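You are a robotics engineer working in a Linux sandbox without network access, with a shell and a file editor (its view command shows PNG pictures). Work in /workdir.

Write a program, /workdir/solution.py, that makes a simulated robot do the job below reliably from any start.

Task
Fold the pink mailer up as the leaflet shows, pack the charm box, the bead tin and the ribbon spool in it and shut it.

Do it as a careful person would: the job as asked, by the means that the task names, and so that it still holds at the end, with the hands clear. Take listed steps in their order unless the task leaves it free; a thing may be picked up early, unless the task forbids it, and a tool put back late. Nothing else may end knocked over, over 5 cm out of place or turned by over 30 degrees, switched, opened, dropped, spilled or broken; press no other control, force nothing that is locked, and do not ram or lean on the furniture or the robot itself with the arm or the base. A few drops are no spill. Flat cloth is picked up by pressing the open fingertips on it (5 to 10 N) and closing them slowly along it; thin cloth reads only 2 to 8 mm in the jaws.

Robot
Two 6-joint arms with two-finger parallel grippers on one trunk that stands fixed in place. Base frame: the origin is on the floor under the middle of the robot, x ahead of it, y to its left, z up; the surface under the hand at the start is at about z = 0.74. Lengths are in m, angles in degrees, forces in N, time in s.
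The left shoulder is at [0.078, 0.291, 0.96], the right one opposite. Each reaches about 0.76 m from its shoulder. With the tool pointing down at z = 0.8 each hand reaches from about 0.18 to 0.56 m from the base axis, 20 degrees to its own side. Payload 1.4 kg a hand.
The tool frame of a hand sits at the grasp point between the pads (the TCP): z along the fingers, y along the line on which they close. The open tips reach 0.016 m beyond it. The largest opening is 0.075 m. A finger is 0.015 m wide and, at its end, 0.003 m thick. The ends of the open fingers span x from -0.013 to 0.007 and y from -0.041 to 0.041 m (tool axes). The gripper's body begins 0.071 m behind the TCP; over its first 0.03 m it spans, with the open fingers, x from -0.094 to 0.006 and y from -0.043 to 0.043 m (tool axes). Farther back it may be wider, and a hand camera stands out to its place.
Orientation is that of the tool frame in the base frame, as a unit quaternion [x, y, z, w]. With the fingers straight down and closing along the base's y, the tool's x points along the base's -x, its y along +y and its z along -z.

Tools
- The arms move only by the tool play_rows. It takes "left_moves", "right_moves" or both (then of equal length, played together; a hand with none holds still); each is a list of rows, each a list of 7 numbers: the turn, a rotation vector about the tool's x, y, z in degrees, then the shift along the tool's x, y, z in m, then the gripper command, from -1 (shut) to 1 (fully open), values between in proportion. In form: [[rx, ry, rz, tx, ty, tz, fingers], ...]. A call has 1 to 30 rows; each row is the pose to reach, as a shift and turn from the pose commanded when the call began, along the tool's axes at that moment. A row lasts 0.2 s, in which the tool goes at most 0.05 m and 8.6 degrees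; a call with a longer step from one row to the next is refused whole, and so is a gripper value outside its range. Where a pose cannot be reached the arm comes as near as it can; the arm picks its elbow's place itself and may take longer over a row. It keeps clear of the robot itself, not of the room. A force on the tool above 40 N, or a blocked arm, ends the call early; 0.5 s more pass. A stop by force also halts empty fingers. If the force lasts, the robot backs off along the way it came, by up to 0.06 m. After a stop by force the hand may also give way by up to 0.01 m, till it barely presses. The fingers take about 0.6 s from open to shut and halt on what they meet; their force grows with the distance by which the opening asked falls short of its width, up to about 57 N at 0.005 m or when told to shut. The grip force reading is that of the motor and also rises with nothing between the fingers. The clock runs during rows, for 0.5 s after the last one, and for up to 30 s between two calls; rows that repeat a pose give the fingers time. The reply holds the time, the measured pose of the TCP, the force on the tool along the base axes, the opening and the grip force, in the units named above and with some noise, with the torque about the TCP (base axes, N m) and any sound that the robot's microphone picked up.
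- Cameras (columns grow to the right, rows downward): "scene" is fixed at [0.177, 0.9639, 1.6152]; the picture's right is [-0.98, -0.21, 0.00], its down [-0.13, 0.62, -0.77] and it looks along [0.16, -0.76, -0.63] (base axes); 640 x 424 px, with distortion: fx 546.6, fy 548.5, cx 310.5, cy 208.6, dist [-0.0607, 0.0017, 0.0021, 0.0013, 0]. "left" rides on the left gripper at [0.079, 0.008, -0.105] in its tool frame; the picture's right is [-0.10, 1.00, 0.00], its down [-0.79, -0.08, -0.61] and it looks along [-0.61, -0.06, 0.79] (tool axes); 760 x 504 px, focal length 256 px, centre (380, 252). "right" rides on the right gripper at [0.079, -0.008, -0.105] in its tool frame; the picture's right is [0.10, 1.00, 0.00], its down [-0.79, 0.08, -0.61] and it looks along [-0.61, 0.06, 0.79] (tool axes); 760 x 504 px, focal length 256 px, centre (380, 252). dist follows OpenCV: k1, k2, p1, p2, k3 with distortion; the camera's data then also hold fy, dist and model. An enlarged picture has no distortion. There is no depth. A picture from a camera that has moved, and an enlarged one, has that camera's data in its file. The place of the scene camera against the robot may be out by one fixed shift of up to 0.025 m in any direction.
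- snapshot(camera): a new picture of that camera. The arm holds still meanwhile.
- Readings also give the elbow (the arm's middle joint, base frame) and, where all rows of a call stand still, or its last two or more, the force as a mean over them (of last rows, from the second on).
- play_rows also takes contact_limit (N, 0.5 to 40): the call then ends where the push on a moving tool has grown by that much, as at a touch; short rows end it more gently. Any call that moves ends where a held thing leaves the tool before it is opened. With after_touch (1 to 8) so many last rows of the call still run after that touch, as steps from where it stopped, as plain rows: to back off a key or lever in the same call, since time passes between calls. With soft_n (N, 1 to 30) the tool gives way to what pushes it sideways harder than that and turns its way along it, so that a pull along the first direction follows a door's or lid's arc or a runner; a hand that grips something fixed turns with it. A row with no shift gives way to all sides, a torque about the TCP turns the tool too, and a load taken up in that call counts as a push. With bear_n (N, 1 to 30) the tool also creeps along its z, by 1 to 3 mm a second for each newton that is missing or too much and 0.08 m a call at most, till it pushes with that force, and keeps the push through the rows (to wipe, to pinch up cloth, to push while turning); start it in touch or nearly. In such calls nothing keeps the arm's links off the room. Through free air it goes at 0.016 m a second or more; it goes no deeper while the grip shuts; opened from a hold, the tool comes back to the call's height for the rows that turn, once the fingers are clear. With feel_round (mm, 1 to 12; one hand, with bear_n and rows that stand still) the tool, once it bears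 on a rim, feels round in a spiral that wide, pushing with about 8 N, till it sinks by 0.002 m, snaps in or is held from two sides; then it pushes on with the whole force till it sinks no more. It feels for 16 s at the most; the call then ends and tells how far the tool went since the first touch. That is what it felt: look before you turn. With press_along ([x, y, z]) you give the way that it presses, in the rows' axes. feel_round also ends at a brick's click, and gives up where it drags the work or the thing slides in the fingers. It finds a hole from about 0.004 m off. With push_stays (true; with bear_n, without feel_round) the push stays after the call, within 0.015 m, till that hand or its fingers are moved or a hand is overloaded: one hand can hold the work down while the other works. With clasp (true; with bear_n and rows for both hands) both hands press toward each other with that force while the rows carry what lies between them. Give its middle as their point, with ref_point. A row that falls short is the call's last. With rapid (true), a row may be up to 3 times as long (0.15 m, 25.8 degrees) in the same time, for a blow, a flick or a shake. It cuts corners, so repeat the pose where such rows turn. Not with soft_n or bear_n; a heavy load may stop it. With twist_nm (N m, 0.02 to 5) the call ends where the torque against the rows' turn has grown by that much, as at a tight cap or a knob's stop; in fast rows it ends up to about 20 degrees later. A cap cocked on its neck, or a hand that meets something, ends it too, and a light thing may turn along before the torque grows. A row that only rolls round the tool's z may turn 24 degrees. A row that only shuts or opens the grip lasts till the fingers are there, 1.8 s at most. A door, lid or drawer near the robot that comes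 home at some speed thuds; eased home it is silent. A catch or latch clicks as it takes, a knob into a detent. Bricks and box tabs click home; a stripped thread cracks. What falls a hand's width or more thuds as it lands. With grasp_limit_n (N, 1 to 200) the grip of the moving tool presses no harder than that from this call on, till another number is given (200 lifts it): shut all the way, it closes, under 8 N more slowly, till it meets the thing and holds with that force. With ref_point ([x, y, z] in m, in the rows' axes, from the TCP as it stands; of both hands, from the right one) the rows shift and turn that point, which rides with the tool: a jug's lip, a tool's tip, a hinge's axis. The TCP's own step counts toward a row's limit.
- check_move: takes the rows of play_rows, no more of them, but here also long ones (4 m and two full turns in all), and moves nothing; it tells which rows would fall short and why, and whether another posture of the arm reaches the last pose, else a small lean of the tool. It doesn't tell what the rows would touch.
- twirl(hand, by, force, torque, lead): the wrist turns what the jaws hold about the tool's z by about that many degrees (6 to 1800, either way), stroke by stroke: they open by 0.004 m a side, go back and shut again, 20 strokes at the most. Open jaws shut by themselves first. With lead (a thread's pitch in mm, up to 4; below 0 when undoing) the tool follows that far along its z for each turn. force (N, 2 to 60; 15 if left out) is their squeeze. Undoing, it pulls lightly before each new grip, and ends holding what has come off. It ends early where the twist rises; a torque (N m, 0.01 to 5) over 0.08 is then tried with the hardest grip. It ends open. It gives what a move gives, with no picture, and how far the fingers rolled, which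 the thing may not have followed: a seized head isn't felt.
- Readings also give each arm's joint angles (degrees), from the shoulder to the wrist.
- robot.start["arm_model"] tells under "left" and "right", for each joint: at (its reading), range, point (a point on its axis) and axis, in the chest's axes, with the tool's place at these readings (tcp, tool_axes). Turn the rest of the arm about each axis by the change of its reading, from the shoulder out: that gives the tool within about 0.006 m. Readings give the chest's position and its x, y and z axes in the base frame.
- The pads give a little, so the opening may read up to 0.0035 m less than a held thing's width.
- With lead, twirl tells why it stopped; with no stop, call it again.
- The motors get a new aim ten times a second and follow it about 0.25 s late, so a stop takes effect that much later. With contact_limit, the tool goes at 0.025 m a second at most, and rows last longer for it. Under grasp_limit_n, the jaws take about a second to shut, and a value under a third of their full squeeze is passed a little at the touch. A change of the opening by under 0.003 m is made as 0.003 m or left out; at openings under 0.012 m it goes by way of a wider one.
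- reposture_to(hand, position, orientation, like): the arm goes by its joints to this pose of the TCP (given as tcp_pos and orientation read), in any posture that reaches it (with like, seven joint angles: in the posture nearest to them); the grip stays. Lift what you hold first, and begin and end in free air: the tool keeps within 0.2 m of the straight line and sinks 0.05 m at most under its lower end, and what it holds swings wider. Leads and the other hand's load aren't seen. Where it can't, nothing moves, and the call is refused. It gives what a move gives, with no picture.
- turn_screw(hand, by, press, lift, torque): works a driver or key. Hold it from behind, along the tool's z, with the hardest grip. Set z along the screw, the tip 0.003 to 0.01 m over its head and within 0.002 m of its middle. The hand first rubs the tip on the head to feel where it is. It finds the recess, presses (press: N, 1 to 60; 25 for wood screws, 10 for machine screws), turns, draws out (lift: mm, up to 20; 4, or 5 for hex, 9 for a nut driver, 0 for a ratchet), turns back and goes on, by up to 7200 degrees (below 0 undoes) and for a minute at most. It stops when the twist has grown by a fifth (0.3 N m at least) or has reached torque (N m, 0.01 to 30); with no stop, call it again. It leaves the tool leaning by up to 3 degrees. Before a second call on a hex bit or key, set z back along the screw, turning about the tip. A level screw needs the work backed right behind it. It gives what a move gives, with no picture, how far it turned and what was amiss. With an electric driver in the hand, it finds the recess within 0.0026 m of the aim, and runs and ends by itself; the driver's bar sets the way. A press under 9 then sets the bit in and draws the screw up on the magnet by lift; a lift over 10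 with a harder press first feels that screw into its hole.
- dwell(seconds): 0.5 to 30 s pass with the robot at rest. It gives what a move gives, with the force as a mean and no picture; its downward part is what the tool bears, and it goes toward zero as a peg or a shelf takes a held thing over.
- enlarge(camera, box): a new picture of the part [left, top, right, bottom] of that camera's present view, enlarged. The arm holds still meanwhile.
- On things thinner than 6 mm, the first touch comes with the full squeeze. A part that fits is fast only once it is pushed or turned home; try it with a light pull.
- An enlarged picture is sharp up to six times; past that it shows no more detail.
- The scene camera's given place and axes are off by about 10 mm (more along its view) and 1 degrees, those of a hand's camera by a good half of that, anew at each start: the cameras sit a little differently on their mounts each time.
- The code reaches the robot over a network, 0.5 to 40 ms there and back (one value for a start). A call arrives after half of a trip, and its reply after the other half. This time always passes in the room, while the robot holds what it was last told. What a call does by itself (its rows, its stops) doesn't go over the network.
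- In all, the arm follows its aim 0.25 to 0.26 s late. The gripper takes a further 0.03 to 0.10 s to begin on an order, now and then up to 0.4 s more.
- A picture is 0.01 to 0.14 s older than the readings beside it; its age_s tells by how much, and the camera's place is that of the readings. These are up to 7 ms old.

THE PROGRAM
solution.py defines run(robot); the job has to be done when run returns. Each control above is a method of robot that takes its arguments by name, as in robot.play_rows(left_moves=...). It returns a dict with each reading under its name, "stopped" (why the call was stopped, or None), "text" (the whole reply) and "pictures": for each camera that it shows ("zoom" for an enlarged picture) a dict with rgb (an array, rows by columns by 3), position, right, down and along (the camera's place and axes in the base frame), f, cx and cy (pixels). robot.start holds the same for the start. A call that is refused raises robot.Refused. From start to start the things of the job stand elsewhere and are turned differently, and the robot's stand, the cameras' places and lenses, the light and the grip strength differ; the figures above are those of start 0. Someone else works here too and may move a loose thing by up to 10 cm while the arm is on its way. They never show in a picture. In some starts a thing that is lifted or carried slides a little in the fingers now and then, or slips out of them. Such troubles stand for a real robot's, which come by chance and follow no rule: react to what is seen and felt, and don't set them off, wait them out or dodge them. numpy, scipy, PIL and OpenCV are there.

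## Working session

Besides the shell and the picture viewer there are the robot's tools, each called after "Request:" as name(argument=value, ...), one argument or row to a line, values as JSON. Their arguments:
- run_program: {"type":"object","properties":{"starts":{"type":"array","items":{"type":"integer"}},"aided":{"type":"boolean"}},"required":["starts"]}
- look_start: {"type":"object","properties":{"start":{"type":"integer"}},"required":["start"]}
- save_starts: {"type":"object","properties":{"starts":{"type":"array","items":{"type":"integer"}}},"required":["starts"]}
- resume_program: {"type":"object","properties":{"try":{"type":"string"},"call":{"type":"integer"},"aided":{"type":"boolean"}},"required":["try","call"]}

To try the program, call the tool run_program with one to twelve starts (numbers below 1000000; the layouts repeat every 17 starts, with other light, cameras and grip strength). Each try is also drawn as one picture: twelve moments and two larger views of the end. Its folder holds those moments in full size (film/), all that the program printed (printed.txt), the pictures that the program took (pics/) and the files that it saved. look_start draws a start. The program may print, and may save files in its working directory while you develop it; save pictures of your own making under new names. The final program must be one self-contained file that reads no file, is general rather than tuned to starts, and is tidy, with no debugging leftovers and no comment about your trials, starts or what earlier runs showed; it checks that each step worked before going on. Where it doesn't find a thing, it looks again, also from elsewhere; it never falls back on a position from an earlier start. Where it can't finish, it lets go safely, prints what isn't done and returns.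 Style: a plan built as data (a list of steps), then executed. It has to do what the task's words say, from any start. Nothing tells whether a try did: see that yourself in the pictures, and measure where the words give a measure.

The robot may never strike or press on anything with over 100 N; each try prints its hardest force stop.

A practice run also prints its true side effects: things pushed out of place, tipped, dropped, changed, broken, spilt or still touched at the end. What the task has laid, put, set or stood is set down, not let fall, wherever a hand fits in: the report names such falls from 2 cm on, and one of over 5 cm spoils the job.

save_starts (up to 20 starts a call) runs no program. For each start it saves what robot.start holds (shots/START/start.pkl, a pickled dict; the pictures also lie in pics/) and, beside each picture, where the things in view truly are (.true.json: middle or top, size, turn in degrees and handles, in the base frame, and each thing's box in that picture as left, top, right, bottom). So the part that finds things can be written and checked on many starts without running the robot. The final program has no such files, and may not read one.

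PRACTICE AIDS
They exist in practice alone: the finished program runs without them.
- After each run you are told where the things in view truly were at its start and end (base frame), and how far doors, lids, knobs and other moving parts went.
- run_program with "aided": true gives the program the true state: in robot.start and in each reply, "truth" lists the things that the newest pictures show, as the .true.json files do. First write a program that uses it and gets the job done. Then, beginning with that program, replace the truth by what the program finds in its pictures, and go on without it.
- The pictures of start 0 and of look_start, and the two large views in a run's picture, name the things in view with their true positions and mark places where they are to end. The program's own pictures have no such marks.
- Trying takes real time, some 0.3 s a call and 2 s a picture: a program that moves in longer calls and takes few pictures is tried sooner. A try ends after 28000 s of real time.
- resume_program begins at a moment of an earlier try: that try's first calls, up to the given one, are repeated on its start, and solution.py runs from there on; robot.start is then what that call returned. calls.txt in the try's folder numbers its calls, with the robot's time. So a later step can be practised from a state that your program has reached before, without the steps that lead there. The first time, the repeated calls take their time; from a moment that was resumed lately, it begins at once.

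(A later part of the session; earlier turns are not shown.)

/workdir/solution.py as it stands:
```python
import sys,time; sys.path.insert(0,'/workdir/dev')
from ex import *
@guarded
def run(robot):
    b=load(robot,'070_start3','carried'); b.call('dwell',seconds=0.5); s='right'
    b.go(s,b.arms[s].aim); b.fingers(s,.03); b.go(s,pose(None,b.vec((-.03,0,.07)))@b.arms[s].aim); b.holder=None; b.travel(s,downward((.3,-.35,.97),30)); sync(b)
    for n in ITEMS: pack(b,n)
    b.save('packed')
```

```bash
cd /workdir && cat dev/plan.py; ls runs | tail -80 | tr '\n' ' '
```

```text
import sys; sys.path.insert(0,'/workdir/dev')
from dv import *
def hand_cloud(w=0.0,side='right'):
    P=[]
    zs=[16,12,8,2,-4,-10,-18,-26,-34,-42,-52,-60,-68]
    for z in zs:
        x0=np.interp(-z,[-16,8,42,52,68],[-7,-27,-62,-96,-96]); t=np.interp(-z,[-16,8,42,52,68],[3.3,7,24,27,29])
        for x in np.linspace(x0,7,max(2,int((7-x0)/12)+2)):
            for s in(1,-1):
                P.append((x,s*(t+w*500),z,0))
                if w>0.01 or x in(x0,7): P.append((x,s*w*500,z,0))
    for x in np.linspace(-85,-4,6):
        for y in np.linspace(-33,33,5):
            if x in(-85,-4) or abs(y)==33: P.append((x,y,-80,11))
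    P+=[(-44,0,z,30) for z in(-110,-135,-160,-180)]+[(-84,0,-100,16)]+[(x,0,-123,7) for x in range(-10,70,12)]+[(84,8*SIGN[side],-118,20)]
    P=np.array(P,float)/1000
    return P[:,:3],P[:,3]
def ik(side,T):
    """vectorised; returns room (deg), q-ish, extra spheres"""
    R=T[:,:3,:3]; W=T[:,:3,3]+R@np.array([-.044,0,-.167]); b=np.array([.06,.3*SIGN[side],.96])
    d=W-b; r=np.hypot(d[:,0],d[:,1]); e=np.c_[d[:,:2]/r[:,None],0*r]; n=np.cross(Z,e); z=R[:,:,2]
    zr=(z*e).sum(1); zn=(z*n).sum(1); pitch=np.degrees(np.arctan2(-z[:,2],zr)); j5=np.degrees(np.arcsin(np.clip(zn,-1,1)))
    d4=e*cos(pitch)[:,None]-Z*sin(pitch)[:,None]; a5=-e*sin(pitch)[:,None]-Z*cos(pitch)[:,None]
    j6=np.degrees(np.arctan2((np.cross(a5,R[:,:,0])*z).sum(1),(a5*R[:,:,0]).sum(1)))
    pr=r-.02-.0737*cos(pitch); pz=d[:,2]+.0737*sin(pitch); D=np.hypot(pr,pz); L1,L2=.264,.2522
    c=(D*D-L1*L1-L2*L2)/(2*L1*L2); bend=np.degrees(np.arccos(np.clip(c,-1,1)))
    up=np.degrees(np.arctan2(pz,pr)+np.arctan2(L2*sin(bend),L1+L2*cos(bend))); j2=90-up; j3=bend+13.7; j4=pitch-j2-(j3-90)
    room=np.min([88-abs(j4),75-abs(j5),118-abs(j6),j3-35,175-j3,118-j2],axis=0); room[c>1]=-30
    J4=W-.0737*d4; El=b+e*(.02+L1*cos(up))[:,None]+Z*(L1*sin(up))[:,None]
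    ex=np.stack([W-a5*.04,W-a5*.062,J4,J4*.8+El*.2,J4*.6+El*.4,J4*.4+El*.6,J4*.2+El*.8,El],1)
    return room,np.c_[j2,j3,j4,j5,j6],ex
EXR=np.array([.03,.03,.042,.035,.035,.035,.035,.045])
def panel_dist(P,poses,names=None):
    out={}
    for n,T in poses.items():
        if names is not None and n not in names: continue
        L=(P-T[:3,3].astype(np.float32))@T[:3,:3].astype(np.float32); C=PANELS[n].corners[:,:2]; E=np.roll(C,-1,0)-C
        N=np.c_[E[:,1],-E[:,0]]/np.linalg.norm(E,axis=1)[:,None]
        d2=(L[...,:2]@N.T.astype(np.float32)-(N*C).sum(1).astype(np.float32)).max(-1)
        out[n]=np.hypot(np.maximum(d2,0),L[...,2])-CARD/2
    return out
def body(side,T,w,M):
    """points (box frame) and radii of hands at box-frame poses T"""
    P,r=hand_cloud(w,side); room,q,ex=ik(side,M@T)
    pts=np.concatenate([np.einsum('nij,pj->npi',T[:,:3,:3],P)+T[:,None,:3,3],app(inv(M),ex)],1)
    far=np.r_[np.minimum(np.linalg.norm(P-(0,w/2,.016),axis=1),np.linalg.norm(P-(0,-w/2,.016),axis=1)),np.full(len(EXR),.2)]
    return pts.astype(np.float32),np.r_[r,EXR],far,room,q
def gaps(side,T,w,M,angles,other=None,skip=(),near=0.012):
    """clearances (m) per obstacle, as dict of (N,P) arrays"""
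    pts,r,far,room,q=body(side,T,w,M)
    g={n:d-r for n,d in panel_dist(pts,fold(angles)).items() if n not in skip}
    g['table']=pts[...,2]-r
    Wd=app(M,pts); g['plate']=np.hypot(np.maximum(Wd[...,0]-.175,0),np.maximum(np.maximum(.775-Wd[...,2],Wd[...,2]-.86),0))-r
    if other is not None:
        from scipy.spatial import cKDTree
        op,orr,_,_,_=body(other[0],other[1][None],other[2],M); op=op[0]
        sm=orr==0; d=cKDTree(op[sm]).query(pts,distance_upper_bound=.1)[0]
        big=(np.linalg.norm(pts[:,:,None]-op[~sm],axis=-1)-orr[~sm]).min(-1)
        g['other']=np.minimum(d,big)-r-.018
    return g,far,room,q
def show(tag,side,T,w,Ms,angles,other=None,skip=()):
    res={};rooms=[]
    for M in Ms:
        g,far,room,q=gaps(side,T[None],w,M,angles,other,skip); rooms.append(room[0])
        for n,d in g.items():
            d=np.where(far>0.02,d[0],1); i=d.argmin()
            if d[i]<res.get(n,(1,))[0]: res[n]=(d[i],far[i])
    inv_={v:k for k,v in ABB.items()}
    low=' '.join(f'{inv_.get(n,n)}:{d*1000:.0f}@{f*1000:.0f}' for n,(d,f) in sorted(res.items(),key=lambda x:x[1]) if d<0.016)
    print(f'{tag:9s}z{np.round(T[:3,2],2)} x{np.round(T[:3,0],2)} room',np.round(rooms).astype(int),'q',np.round(q[0]).astype(int),low)
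def grid(step=12):
    Rs=[]
    for t in np.arange(0,97,step):
        for a in np.arange(0,360,360/max(1,round(360*sin(min(t,90))/step))):
            z=np.array([sin(t)*cos(a),sin(t)*sin(a),-cos(t)]); R0=rot(np.cross(-Z,z)+1e-9,t)@frame(-Z,-X)
            Rs+=[R0@rot(Z,s) for s in np.arange(0,360,15)]
    return np.array(Rs)
GRID=grid()
def at_tip(R,p,at=(0,0,.016)):
    T=np.tile(np.eye(4),(len(R),1,1)); T[:,:3,:3]=R; T[:,:3,3]=p-R@np.array(at); return T
def cost(side,T,w,Ms,angles_list,other=None,skip=(),want=.016,slope=.3):
    c=np.zeros(len(T))
    for M in Ms: c+=np.maximum(14-ik(side,M@T)[0],0)**2*1.0
    ok=np.nonzero(c<300)[0]; c[c>=300]=1e5
    for i in range(0,len(ok),300):
        j=ok[i:i+300]; worst=np.zeros(len(j))
        for k,A in enumerate(angles_list):
            g,far,_,_=gaps(side,T[j],w,Ms[0],A,other if k==0 else None,skip)
            need=np.minimum(want,slope*far-.003)
            for n,d in g.items():
                v=np.maximum(need-d,0)*1000; worst=np.maximum(worst,v.max(1)**2+0.15*(v**2).sum(1))
        c[j]+=worst
    return c
def sweep(side,frames,Ms,w=0.0,other=None,smooth=0.01,extra=None,**kw):
    """frames: list of (tag, tip, angles, skip). DP over orientations."""
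    C=[]
    for tag,p,A,skip in frames:
        c=cost(side,at_tip(GRID,p),w,Ms,A if isinstance(A,list) else [A],other,skip,**kw)
        if extra: c=c+extra(tag,GRID)
        C.append(c)
    keep=[np.argsort(c)[:500] for c in C]; tot=C[0][keep[0]]; back=[]
    for k in range(1,len(C)):
        tr=np.einsum('aij,bij->ab',GRID[keep[k]],GRID[keep[k-1]]); d=np.degrees(np.arccos(np.clip((tr-1)/2,-1,1)))
        m=tot[None]+smooth*d**2; back.append(m.argmin(1)); tot=m.min(1)+C[k][keep[k]]
    i=tot.argmin(); idx=[i]
    for bk in back[::-1]: i=bk[i]; idx.append(i)
    Rs=[GRID[keep[k][i]] for k,i in enumerate(idx[::-1])]; out=[]
    for (tag,p,A,skip),R in zip(frames,Rs):
        T=at_tip(R[None],p)[0]; out.append(T); show(tag,side,T,w,Ms,A[-1] if isinstance(A,list) else A,other,skip)
    return out
def on(panel,A,x,y,off=0.0065):
    return app(fold(A)[ABB[panel]],(x,y,-off))
def TT(p,z,x,at=(0,0,.016)): return tool(np.eye(4),p,z,x,at)
MS=[on_table(.37,-.15,0),on_table(.38,-.24,0)]
if __name__=='__main__':
    st=pickle.load(open('/workdir/shots/3/start.pkl','rb')); U=np.random.default_rng(0).uniform
    for s in SIDES:
        a=Arm(st,s)
        for _ in range(3):
            T=downward(U((.3,-.1,.78),(.45,.1,.9)),*U(-40,40,3)); br=np.degrees(np.arctan2(*(T[:2,3]-a.points[0,:2])[::-1]))
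            print(s,a.solve(T,np.array([br*a.axes[0,2],30,100,50,90,0]))[0].round()[1:],ik(s,T[None])[1][0].round())
    print(len(GRID),len(hand_cloud()[0]))
def cmd(side,T,f,M):
    """box-frame commanded pose for a box-frame pose and push"""
    global _B
    if '_B' not in globals(): _B=load(None,'035_start3','rheld')
    a=_B.arms[side]; W=M@T; br=np.degrees(np.arctan2(*(W[:2,3]-a.points[0,:2])[::-1]))
    q,_=a.joints_for(W,np.array([br*a.axes[0,2],30,100,50,90,0])); g=a.give(q,M[:3,:3]@np.array(f,float))
    return inv(M)@a.true_pose(q+g)
def pair(tag,L,fl,wl,R,fr,wr,Ms):
    out=[]
    for M in Ms:
        g,far,_,_=gaps('left',cmd('left',L,fl,M)[None],wl,M,{},('right',cmd('right',R,fr,M),wr)); d=g['other'][0]; out.append(f'{d.min()*1000:.0f}@{far[d.argmin()]*1000:.0f}')
    print(tag,'hand-hand',out)
002_start11 003_start11 004_start3 005_start3 006_start10 006_start3 007_start3 008_start3 009_start3 010_start3 011_start3 012_start3 013_start3 014_start3 015_start3 016_start3 017_start3 018_start3 019_start3 020_start3 021_start3 022_start3 023_start3 024_start3 025_start3 026_start3 027_start3 028_start3 029_start3 030_start3 031_start3 032_start3 033_start3 034_start3 035_start3 036_start3 037_start3 038_start3 039_start3 040_start3 041_start3 042_start3 043_start3 044_start3 045_start3 046_start3 047_start3 048_start3 049_start3 050_start3 051_start3 052_start3 053_start3 054_start3 055_start3 056_start3 057_start3 058_start3 059_start3 060_start3 061_start3 062_start3 063_start3 064_start3 065_start3 066_start3 067_start3 068_start3 069_start3 070_start3 071_start3 072_start3 073_start3 074_start3 075_start3 076_start3 077_start3 
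```

```bash
cd /workdir && for r in 039 045 ; do echo "#### $r"; cat runs/${r}_start3/solution.py; echo; cat runs/${r}_start3/log.txt | cut -c1-200; done
```

```text
#### 039
import sys; sys.path.insert(0,'/workdir/dev')
from dv import *
@guarded
def run(robot):
    b=load(robot,'037_start3','rheld'); b.call('dwell',seconds=0.5); M=sync(b); b.holder='right',22
    n=-X; w=.05; E=np.array([-.1208,.055,0]); l=18; W=lambda *a,**k:b.work('left',*a,**k)
    zt=lambda t:(-Z*cos(t)-n*sin(t))*cos(l)-Y*sin(l); at=(.0,np.sign(frame(zt(6),Y)[:,1]@n)*w/2,.016)
    H=lambda p,t=6:b.hand(p,zt(t),Y,at)
    arc=lambda a,r,v:np.array([.059-r*cos(a),v,r*sin(a)])
    for N,A,tt in ((7.5,58,0.3),):
        W([H(E+.015*n+.1*Z,15),H(E+.007*n+.006*Z)],linger=1,opening=w)
        W([H(E+.006*n)]*2,[0*Z,-2*Z],step=.01)
        W(H(E),-3*n-2*Z,step=.01)
        W(H(E),-N*n-4*Z); b.rep('left','edge',at)
        As=np.linspace(0,A,7)[1:]
        W([H(arc(a,.178,E[1]),6+tt*a) for a in As],[rot(Y,a)@(-N*n+2*min(a/16,1)*Z) for a in As],step=.025); b.rep('left',f'N{N}',at)
        W([H(arc(A*.5,.179,E[1]),12),H(arc(A*.5,.2,E[1]),12)],[rot(Y,A*.5)@(-N*n*.4),0*Z],step=.015); b.rep('left','free',at)
        if b.angs()['BW']>6: break
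    else: return
    b.save('pried')
    zl,xl=(.6,-.35,-.72),(-.28,1,0); S=lambda p:b.hand(p,zl,xl); v=.06
    W([S((-.128,v,.085)),S((-.118,v,.048))],opening=0,linger=1); W(S((-.09,v,.03)),step=.015); b.rep('left','under')
    b.unhold('right',.03); b.rep('left','rest')
    b.hold('right',(.025,-.03,.003),(.05,.15,-1),(-.4,-.9,0),24); b.rep('right','floor'); b.rep('left','floor'); b.scene()
    for a in (60,90,120,150,170,178):
        P=fold({'front wall':a})['front wall']
        W(S(app(P,(.043,-v,-.0055))),4.5*P[:3,2],step=.012); b.rep('left',f'fw{a}')
    W(S(app(P,(.043,-v,-.0055))),9*P[:3,2],linger=2); b.rep('left',f'press'); b.scene(); b.save('fwflat')
    for a in (150,120,90,70):
        P=fold({'front wall':a})['front wall']
        W(S(app(P,(.043,-v,-.0065)))); b.rep('left',f'fw{a}')
    b.save('fwdone')

153 edge    l [-119.4   55.     0.5] aim+ [-2  0 -1] F [ 8.  -1.1 -4. ] felt [ 7.2 -0.2 -3.9] w50.4 | box [3 8 2] 1 0 
155 N7.5    l [-51.   58.7 142. ] aim+ [16 -4  9] F [ 7.1 -0.6 -4.4] felt [ 7.1 -0.1 -3.8] w50.1 | box [24  9 47] 0 49 BW=49 FW=7
157 free    l [-115.9   55.5   95.1] aim+ [0 0 2] F [-2.   1.5  0.6] felt [-0.   0.1  0.3] w49.8 | box [ 6  9 18] 0 16 BW=16
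== saved pried at call 157
161 under   l [-115.7   59.6   12. ] aim+ [26  0 18] F [ 5.5 -0.9 -1.5] felt [ 6.2 -0.6 -3.4] w0.0 | box [4 8 9] 0 8 BW=8 LOW=2 ROW=2
163 rest    l [-95.3  57.9  24.9] aim+ [5 2 5] F [ 1.  -0.7  0.6] felt [-1.4  1.3  3.1] w0.0 | box [23  5 14] -2 12 BW=12
169 floor   r [ 23.6 -33.7   0.5] aim+ [1 4 2] F [  0.1   0.7 -25. ] felt [ -0.3   0.2 -21.9] w0.0 | box [25  6  1] -3 0 BW=14
169 floor   l [-94.   57.9  26.1] aim+ [4 2 4] F [ 0.3 -0.1  0.1] felt [-1.7  1.3  3. ] w0.0 | box [25  6  1] -3 0 BW=14
172 fw60    l [-59.9  52.8  63.4] aim+ [-26   7 -28] F [-0.4  0.5  0.6] felt [-1.2  0.7  2.3] w0.0 | box [25  6  1] -3 0 BW=14
174 fw90    l [-41.9  57.4  66.5] aim+ [-23   3 -22] F [ 0.9 -0.3 -1.2] felt [ 0.2  0.  -0.3] w0.0 | box [25  6  1] -3 0 BW=14
176 fw120   l [-33.2  63.6  46.3] aim+ [-9 -3 -5] F [ 0.5 -1.3 -0.7] felt [ 1.4 -0.4 -1.6] w0.0 | box [25  6  1] -3 0 BW=14
178 fw150   l [-31.5  67.9  12.6] aim+ [ 7 -8 15] F [ 2.1 -1.4 -0.4] felt [-0.9  0.5  0.7] w0.0 | box [25  6  1] -3 0 BW=14
180 fw170   l [-31.1  66.9   2.9] aim+ [13 -7 11] F [ 4.1 -2.  -4.2] felt [ 3.  -1.  -4.7] w0.0 | box [25  6  1] -3 0 BW=14
182 fw178   l [-31.3  66.5   2.2] aim+ [15 -6  6] F [  9.2  -3.9 -11.4] felt [ 5.7 -2.2 -8. ] w0.0 | box [25  6  1] -3 0 BW=14
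184 press   l [-32.5  66.7   0.7] aim+ [16 -7  8] F [  7.3  -2.1 -14.2] felt [  6.2  -2.3 -13.1] w0.0 | box [25  6  1] -3 0 BW=14
== saved fwflat at call 185
187 fw150   l [-28.7  66.   22.2] aim+ [ 4 -6  6] F [-1.3  0.4  0.3] felt [-0.2 -0.2  0.7] w0.0 | box [25  6  1] -3 0 BW=14
189 fw120   l [-44.8  63.9  37.8] aim+ [ 2 -4  4] F [-0.7  0.6  0. ] felt [-1.   0.3  1.7] w0.0 | box [25  6  1] -3 0 BW=14
191 fw90    l [-65.2  62.6  42.3] aim+ [ 0 -3  2] F [-2.4  0.9  0.3] felt [-0.2 -0.1  0.7] w0.0 | box [25  6  1] -3 0 BW=14
193 fw70    l [-79.7  63.2  37.4] aim+ [ 0 -3  2] F [-1.3  1.1  0.1] felt [-0.6 -0.   1.1] w0.0 | box [25  6  1] -3 0 BW=14
== saved fwdone at call 193
#### 045
import sys,time; sys.path.insert(0,'/workdir/dev')
from dv import *
@guarded
def run(robot):
    b=load(robot,'039_start3','pried'); b.call('dwell',seconds=0.5); b.angles={}
    W=lambda *a,**k:b.work('left',*a,**k)
    b.go('right',b.hand((.105,-.015,.003),(-.25,.28,-.93),(-.1,-1,0)),-22*Z,step=.015); b.rep('right','pivot')
    zl,xl=np.array((.6,-.35,-.72)),(-.28,1,0); S=lambda p,k=0:b.hand(p,zl+k*(np.array((.86,-.4,-.31))-zl),xl); v=.06
    W([S((-.13,.12,.09)),S((-.135,.125,.025))],opening=0,linger=1); W([S((-.105,.11,.016)),S((-.098,v,.016))],step=.015); b.rep('left','under')
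    def tip(a):
        P=fold(ang(TIP=a,BW=a))['front wall']; k=np.clip((a-16)/30,0,1)
        return S(app(P,(.043,-v,-.024+.019*k)),k),P[:3,2]
    As=np.arange(16,104,2.); T,D=zip(*map(tip,As))
    b.follow('left',T,D,1,most=5,stride=.03,trace=lambda i,f:b.rep('left',f'{As[i]:.0f} {f:.1f}'))
    b.call('dwell',seconds=2); b.rep('left','top')
    W([T[i] for i in (-1,-10,-20,-30)]); W([pose(None,b.vec((-.03,.04,0)))@T[-30],pose(None,b.vec((-.05,.12,.12)))@T[-30]]); b.rep('left','back')
    b.unhold('right',.16); sync(b,ang(TIP=40,BW=40)); b.rep('right','free'); b.go('left',downward((.27,.17,.97))); b.save('tipped'); b.scene()
    G=grip(.033,-.055,-28,-1); M0=b.M; M1=on_table(.39,-.12,-65); t=b.angles['tipped']
    T=b.place('front wall')@G; b.travel('right',[downward((.36,-.2,.97),-30),pose(None,.02*Z)@back(T,.06)])
    b.pinch('right','front wall',G); b.rep('right','pinch')
    st=[(between(M0,M1,k),ang(TIP=t*(1-k),FW=(t+20)*k)) for k in(.25,.5,.75,1)]
    b.go('right',[b.place('front wall',A,M)@G for M,A in st],np.outer((0,1,2,3),-Z),step=.02); b.M=M1; b.angles['tipped']=0; b.rep('right','down')
    F=lambda a:b.place('front wall',ang(FW=a))@G
    b.go('right',[F(80),F(100)],-4*Z); b.rep('right','100')
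    b.go('right',[F(120),F(140)],-7*Z); b.rep('right','140')
    b.go('right',F(148),-9*Z); b.rep('right','148'); b.call('dwell',seconds=10); b.rep('right','held'); b.scene()
    b.go('right',[F(125),F(105),F(86)],-2*Z); b.let_go('right',.07); b.rep('right','free'); sync(b,ang(FW=85)); b.save('fw')
    G2=grip(.08,-.065,33,1); T=b.place('lid')@G2
    b.travel('right',[downward((.36,-.2,.97),-30),back(T,.07)],opening=.04)
    GH=grip(.032,-.06,0,-1); b.pinch('left','front wall',GH,.06); b.go('left',b.place('front wall',ang(FW=80))@GH,-10*Z); b.holder='left',10; sync(b); b.rep('left','hold')
    b.pinch('right','lid',G2,.07); b.rep('right','lid'); b.save('lidpinch')
    L=lambda a:b.place('lid',ang(BW=a,LID=min(0,100-a)))@G2
    for a,f in((55,(-3,0,-1)),(70,(-3,0,-2)),(85,(-3,0,-3)),(100,(-3,0,-5)),(115,(-3,0,-8)),(130,(-2,0,-10)),(146,(-1,0,-14))):
        b.work('right',L(a),f); b.rep('right',f'{a}')
    b.call('dwell',seconds=10); b.rep('right','held'); b.scene()
    b.work('right',[b.place('lid',ang(BW=a,LID=l))@G2 for a,l in((120,-30),(100,-22),(86,-18))]); b.rep('right','back')
    b.angles.update(ang(BW=86,LID=-18)); b.let_go('right',.08); b.rep('right','free'); b.scene(); b.save('bw')

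160 pivot   r [101.9 -18.1   0.3] aim+ [3 3 3] F [  1.   -0.4 -21.5] felt [  0.6   0.8 -20.6] w0.0 | box [ 6  9 18] 0 16 BW=16
164 under   l [-100.4   62.5   12.2] aim+ [ 2 -2  4] F [ 1.3 -0.9 -0.4] felt [0.  0.1 0.4] w0.0 | box [ 7  8 18] 0 16 BW=16 ROW=2
166 28 0.6  l [-90.5  61.2  59.3] aim+ [-3 -1 -3] F [-0.4  1.8  1.3] felt [-0.  -0.1  0.7] w0.0 | box [10  9 27] 0 26 BW=25 ROW=2
168 38 0.6  l [-75.1  62.1  91.7] aim+ [ 1 -2  1] F [0.7 1.  0.3] felt [-0.3  0.2  1. ] w0.0 | box [14  9 36] 0 35 BW=35 FW=2 ROW=2
170 46 2.0  l [-56.3  60.7 110.5] aim+ [ 4 -1  7] F [ 2.2 -0.7  0.7] felt [ 2.3 -0.7  0.5] w0.0 | box [20  9 43] 0 44 BW=43 FW=2 ROW=2
172 58 1.7  l [-29.8  59.6 136. ] aim+ [-1  0 -1] F [1.6 0.1 2.5] felt [ 1.3 -0.2  1.2] w0.0 | box [31  9 51] 0 57 BW=56 FW=3 ROW=2
174 70 0.0  l [ -0.3  59.  154.7] aim+ [ 0  1 -4] F [ 0.8 -0.2  0.7] felt [-0.6  0.6  1.3] w0.0 | box [42  8 57] 0 69 BW=69 FW=3 ROW=2
176 80 1.6  l [ 28.8  57.  157.6] aim+ [3 3 3] F [ 1.5 -0.6  0.2] felt [ 1.7 -0.3 -0.6] w0.0 | box [52  8 60] 0 79 BW=79 FW=3
178 92 1.4  l [ 59.   57.9 164.4] aim+ [ 1  2 -2] F [ 1.7 -0.8  0.2] felt [1.4 0.1 0. ] w0.0 | box [63  8 60] 0 90 BW=90 FW=3
180 102 1.8 l [ 86.8  58.  162.1] aim+ [ 1  2 -2] F [ 2.5  0.1 -0.3] felt [ 1.7 -0.  -0.5] w0.0 | box [73  8 60] 0 100 BW=99 FW=3 LOW=2 ROW=2
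181 top     l [ 87.   58.  162.3] aim+ [ 1  2 -2] F [ 2.5 -0.3 -0.1] felt [ 1.5  0.  -0.4] w0.0 | box [73  8 60] 0 100 BW=100 FW=3 LOW=2 ROW=2
185 back    l [-111.4  179.3  227.7] aim+ [0 1 1] F [0.3 0.9 1.1] felt [-2.3  0.6  0.4] w0.0 | box [26  9 48] 0 51 BW=51
187 free    r [101.5 -16.1 161.4] aim+ [ 1 -1  1] F [1.5 0.2 1.4] felt [-0.   0.1 -1. ] w0.0 | box [23  7 46] 1 48 BW=48
== saved tipped at call 189
200 pinch   r [-42.8  55.2 112.1] aim+ [ 1 -1  2] F [ 0.2  0.4 -0.4] felt [-0.7 -0.7  0.7] w2.2 | box [23  7 46] 1 48 BW=47
202 down    r [-70.   52.2  30.3] aim+ [-1  3  2] F [-0.1  0.5 -1.5] felt [-0.1  0.6 -4.5] w2.2 | box [2 4 2] 1 0 BW=44 FW=66
204 100     r [-52.1  51.8  32.3] aim+ [-1  3  2] F [ 0.2 -0.3 -3.2] felt [-0.2 -0.7 -1.7] w2.2 | box [2 4 2] 1 0 BW=44 FW=98
206 140     r [-31.9  52.9  21.3] aim+ [-2  2  1] F [ 0.2  2.1 -7.4] felt [-0.6  0.2 -5.9] w2.2 | box [2 4 1] 0 0 BW=44 FW=138 LFE=-3 RFE=-3
208 148     r [-27.8  58.5  18.9] aim+ [-3 -4  0] F [  1.4   3.8 -13.2] felt [-0.1  0.2 -6.2] w2.8 | box [2 9 2] 0 0 BW=44 FW=144 LFE=-11 RFE=-11
209 held    r [-27.2  58.4  17. ] aim+ [-4 -3  2] F [ -0.2   0.8 -10.1] felt [-0.6  0.1 -7.4] w2.2 | box [2 9 1] 0 0 BW=44 FW=146 LFE=-24 RFE=-24
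218 free    r [-63.3  20.7  95. ] aim+ [-2  1  1] F [ 0.4 -1.3  0.1] felt [-0.1 -0.2  0.6] w40.3 | box [3 5 2] 0 0 BW=44 FW=85 LFE=-10 RFE=-10
== saved fw at call 218
228 hold    l [-65.3  58.4  29. ] aim+ [2 1 4] F [-1.9 -1.5 -8.1] felt [ 0.2 -0.  -9.9] w2.2 | box [-2  6  2] 1 0 BW=44 FW=80 LFE=-10 RFE=-10
234 lid     r [162.9 -65.  102.1] aim+ [-1  0 -1] F [-1.1  0.4 -0.1] felt [ 0.2 -0.   0.2] w2.2 | box [-2  6  2] 1 0 BW=44 FW=80 LFE=-10 RFE=-10
== saved lidpinch at call 234
236 55      r [140.5 -67.1 118.8] aim+ [1 2 0] F [-2.1 -2.5  0.7] felt [-3.6  0.7 -2.6] w2.2 | box [-4  6  2] 1 0 BW=55 FW=80 LFE=-10 RFE=-10
238 70      r [107.  -66.7 135.1] aim+ [1 2 1] F [-3.1  1.2 -1.6] felt [-3.5  1.2 -5.1] w2.2 | box [-3  7  2] 1 0 BW=70 FW=80 LFE=-10 RFE=-10
240 85      r [ 70.2 -67.8 142.6] aim+ [1 3 1] F [-2.6 -0.  -1.6] felt [-2.7  0.9 -5.3] w2.2 | box [-3  7  2] 1 0 BW=84 FW=80 LFE=-10 RFE=-10
242 100     r [ 31.1 -68.5 140.2] aim+ [3 3 2] F [-0.9  2.4 -3.5] felt [-2.1  0.3 -5.2] w2.2 | box [-3  7  1] 1 0 BW=100 FW=80 LFE=-10
244 115     r [ 18.3 -68.9 136.4] aim+ [0 4 1] F [ -0.5   4.2 -12.4] felt [ -2.6   1.8 -11.3] w2.2 | box [-3  7  1] 1 0 BW=110 FW=80 LFE=-10 LID=-8 RFE=-10
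246 130     r [  5.  -68.9 129.4] aim+ [ 0  4 -1] F [  0.5   1.  -14.3] felt [ -1.4   3.6 -16.2] w2.2 | box [-3  7  1] 1 0 BW=124 FW=80 LFE=-10 LID=-22 RFE=-10
248 146     r [ -6.4 -70.1 116.8] aim+ [-1  5 -1] F [  1.5   1.5 -18.7] felt [ -0.4   4.4 -21.1] w2.2 | box [-3  7  1] 1 0 BW=138 FW=80 LBE=-3 LFE=-10 LID=-36 RBE=-3 RFE=-10
249 held    r [ -9.6 -70.4 112. ] aim+ [2 5 4] F [  2.1   3.1 -15.5] felt [ -0.    2.3 -17.7] w2.2 | box [-3  7  1] 1 0 BW=146 FW=80 LBE=-23 LFE=-10 LID=-45 RBE=-23 RFE=-10
252 back    r [ 90.4 -66.3 138.7] aim+ [3 1 0] F [-0.2 -0.4  0.9] felt [ 0.3  0.2 -0.1] w2.2 | box [-3  7  2] 1 0 BW=89 FW=80 LBE=-9 LFE=-10 LID=-21 RBE=-9 RFE=-10
258 free    r [ 117.7 -109.7  200.1] aim+ [1 1 1] F [ 0.4 -0.6  1.1] felt [-0.6  0.5 -1.3] w40.0 | box [-3  7  2] 1 0 BW=82 FW=80 LBE=-9 LFE=-10 LID=-21 RFE=-10
== saved bw at call 259
```

View /workdir/start0/pics/000_scene.png

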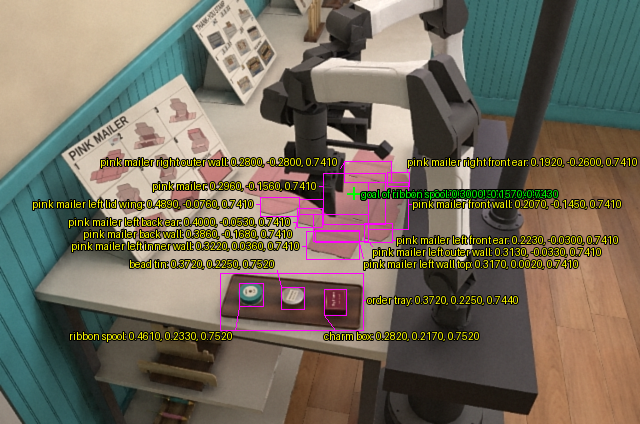

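```bash
cd /workdir && for r in 046 047 048 049 050 051 052 053 054 055 056 057 058 059 060 061 062 063 064 065 066 067 068 069; do echo "#### $r"; grep -v -e '^import' -e '^from' -e '^@guarded' -e '^def run' runs/${r}_start3/solution.py | cut -c1-260 | head -3; done
```

```text
#### 046
    b=load(robot,'045_start3','bw'); b.call('dwell',seconds=0.5)
    b.let_go('left',.05); park(b,'left'); sync(b); b.rep('left','start')
    b.travel('right',downward((.33,-.12,1.0),-60))
#### 047
    b=load(robot,'046_start3','ears'); b.call('dwell',seconds=0.5); e='RBE'
    s='right'; z,x=EARS[e]
    def at(a,r=.04):
#### 048
    b=load(robot,'045_start3','bw'); b.call('dwell',seconds=0.5)
    b.let_go('left',.05); park(b,'left'); sync(b); b.rep('left','start')
    b.travel('right',downward((.33,-.12,1.0),-60))
#### 049
    b=load(robot,'048_start3','raised'); b.call('dwell',seconds=0.5); sync(b)
    roll_side(b,'right'); b.save('rolled')
#### 050
    b=load(robot,'048_start3','raised'); b.call('dwell',seconds=0.5); sync(b)
    roll_side(b,'right'); b.save('rolled')
#### 051
def swap(b,s):
    o=OTHER[s]; park(b,s); b.let_go(o,.07); park(b,o); sync(b); holder(b,s); sync(b); b.rep(s,'hold')
    b=load(robot,'048_start3','rhold'); b.call('dwell',seconds=0.5); sync(b)
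#### 052
    b=load(robot,'051_start3','raised'); b.call('dwell',seconds=0.5); sync(b)
    roll_side(b,'left'); b.save('rolled')
#### 053
    b=load(robot,'051_start3','raised'); b.call('dwell',seconds=0.5); sync(b)
    roll_side(b,'left'); b.save('rolled')
#### 054
    b=load(robot,'045_start3','lidpinch'); b.call('dwell',seconds=0.5); G2=grip(.08,-.065,33,1)
    L=lambda a:b.place('lid',ang(BW=a,LID=min(0,98-a)))@G2
    for As,f in(((55,70,85),(-3,0,-2)),((100,115),(-3,0,-6)),((130,146),(-2,0,-9)),((158,),(-1,0,-10)),((170,),(0,0,-12))):
#### 055
    b=load(robot,'053_start3','squeezedl'); b.call('dwell',seconds=0.5); sync(b); s='left'; O=[s[0].upper()+k for k in('OW','WT','IW','FE','BE')]+['BW','FW']
    P=lambda z,lean,u:side_pose(b,s,(-.0035,z),0,0,lean,u)[0]
    b.fingers(s,.0135); b.rep(s,'loose',only=O)
#### 056
    b=load(robot,'051_start3','backup'); b.call('dwell',seconds=0.5); sync(b)
    swap(b,'left'); carry(b,[on_table(.388,-.16,0)]); sync(b); b.save('lhold')
    raise_side(b,'right'); b.save('raised'); sync(b)
#### 057
    b=load(robot,'056_start3','pressedr'); b.call('dwell',seconds=0.5); s='right'; O=[s[0].upper()+k for k in('OW','WT','IW','FE','BE')]+['BW','FW']
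    P=lambda z,lean=48,u=.032:side_pose(b,s,(-.0035,z),0,0,lean,u)[0]
    b.work(s,P(.018)); b.rep(s,'unloaded',only=O); H=b.arms[s].aim; M0=b.M
#### 058
    b=load(robot,'056_start3','pressedr'); b.call('dwell',seconds=0.5); s='right'; O=[s[0].upper()+k for k in('OW','WT','IW','FE','BE')]+['BW','FW']
    P=lambda z,lean=48,u=.032:side_pose(b,s,(-.0035,z),0,0,lean,u)[0]
    b.work(s,P(.018)); b.rep(s,'unloaded',only=O); H=b.arms[s].aim; M0=b.M
#### 059
    b=load(robot,'058_start3','pressed'); b.call('dwell',seconds=0.5); s='right'; O=[s[0].upper()+k for k in('OW','WT','IW','FE','BE')]+['BW','FW']
    H=b.arms[s].pose; b.move({'left':b.arms['left'].aim,s:H},{'left':b.vec(-1.5*X),s:b.vec(1.5*X)}); b.rep(s,'start',only=O)
    b.fingers(s,.0125); b.rep(s,'loose',only=O)
#### 060
    b=load(robot,'058_start3','alone'); b.call('dwell',seconds=0.5); sync(b); s='right'; O=[s[0].upper()+k for k in('OW','WT','IW','FE','BE')]+['BW','FW']
    H=b.arms[s].aim
    k='left'; S=lambda u,v=.062,z=.042:b.hand((u,v,z),(.05,-.87,-.48),(-1,0,0),(.007,0,.016))
#### 061
    b=load(robot,'060_start3','bwpushed'); b.call('dwell',seconds=0.5); sync(b); s='right'; k='left'; O=[s[0].upper()+k for k in('OW','WT','IW','FE','BE')]+['BW','FW']
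    P=lambda z,w,lean=48,u=.036:side_pose(b,s,(.001-w/2,z),0,0,lean,u)[0]
    b.fingers(s,.022); b.rep(s,'loose',only=O)
#### 062
    b=load(robot,'058_start3','alone'); b.call('dwell',seconds=0.5); sync(b); s='right'; k='left'; O=[s[0].upper()+k for k in('OW','WT','IW','FE','BE')]+['BW','FW','LID']
    G=grip(-.012,0,20,-1); T=b.place('left lid wing')@G
    b.travel(k,pose(None,b.vec((-.03,0,.02)))@back(T,.12),opening=.04); print(b.pinch(k,'left lid wing',G,.085)); b.rep(k,'pinch',only=O)
#### 063
    b=load(robot,'051_start3','backup'); b.call('dwell',seconds=0.5); sync(b); s='right'
    b.go(s,b.place('front wall',ang(FW=91))@b.G,-8*Z); b.rep(s,'fw91')
    lid_holder(b); b.let_go(s,.07); b.holder='left',8; park(b,s); sync(b); b.rep(s,'free'); b.save('lidheld')
#### 064
    b=load(robot,'063_start3','lidheld'); b.call('dwell',seconds=0.5); sync(b); s='right'
    raise_side2(b,s); sync(b); b.save('raised')
    roll2(b,s); b.save('rolled'); b.call('dwell',seconds=1); b.rep(s,'dwell')
#### 065
    b=load(robot,'064_start3','rolled'); b.call('dwell',seconds=0.5); sync(b); s='right'; O=[s[0].upper()+k for k in('OW','WT','IW','FE','BE')]+['BW','FW']
    tab(b,s); b.look(s); zoom(b,s,(-.025,-.075,.005),70)
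    P=lambda z,w:side_pose(b,s,(.0015-w/2,z),0,0,22,0)[0]
#### 066
    b=load(robot,'065_start3','w12'); b.call('dwell',seconds=0.5); s='right'; O=[s[0].upper()+k for k in('OW','WT','IW','FE','BE')]+['BW','FW']
    P=lambda z,w:side_pose(b,s,(.0015-w/2,z),0,0,22,0)[0]
    tab(b,s)
#### 067
    b=load(robot,'065_start3','w12'); b.call('dwell',seconds=0.5); s='right'
    P=lambda z,w:side_pose(b,s,(.0015-w/2,z),0,0,22,0)[0]
    b.fingers(s,.009); b.call('dwell',seconds=1); b.go(s,P(.014,.009),-5*Z,step=.01,linger=2); leave(b,s); sync(b)
#### 068
    b=load(robot,'067_start3','raised'); b.call('dwell',seconds=0.5); s='left'
    roll3(b,s); b.save('rolled'); b.arms[s].opening=.034; latch(b,s); leave(b,s); sync(b); b.save('left_done'); park(b,s); b.scene()
#### 069
    b=load(robot,'065_start3','w12'); b.call('dwell',seconds=0.5); s='right'
    P=lambda z,w:side_pose(b,s,(.0015-w/2,z),0,0,22,0)[0]
    b.fingers(s,.009); b.call('dwell',seconds=1); b.go(s,P(.014,.009),-5*Z,step=.01,linger=2); wall_holder(b,s); sync(b)
```

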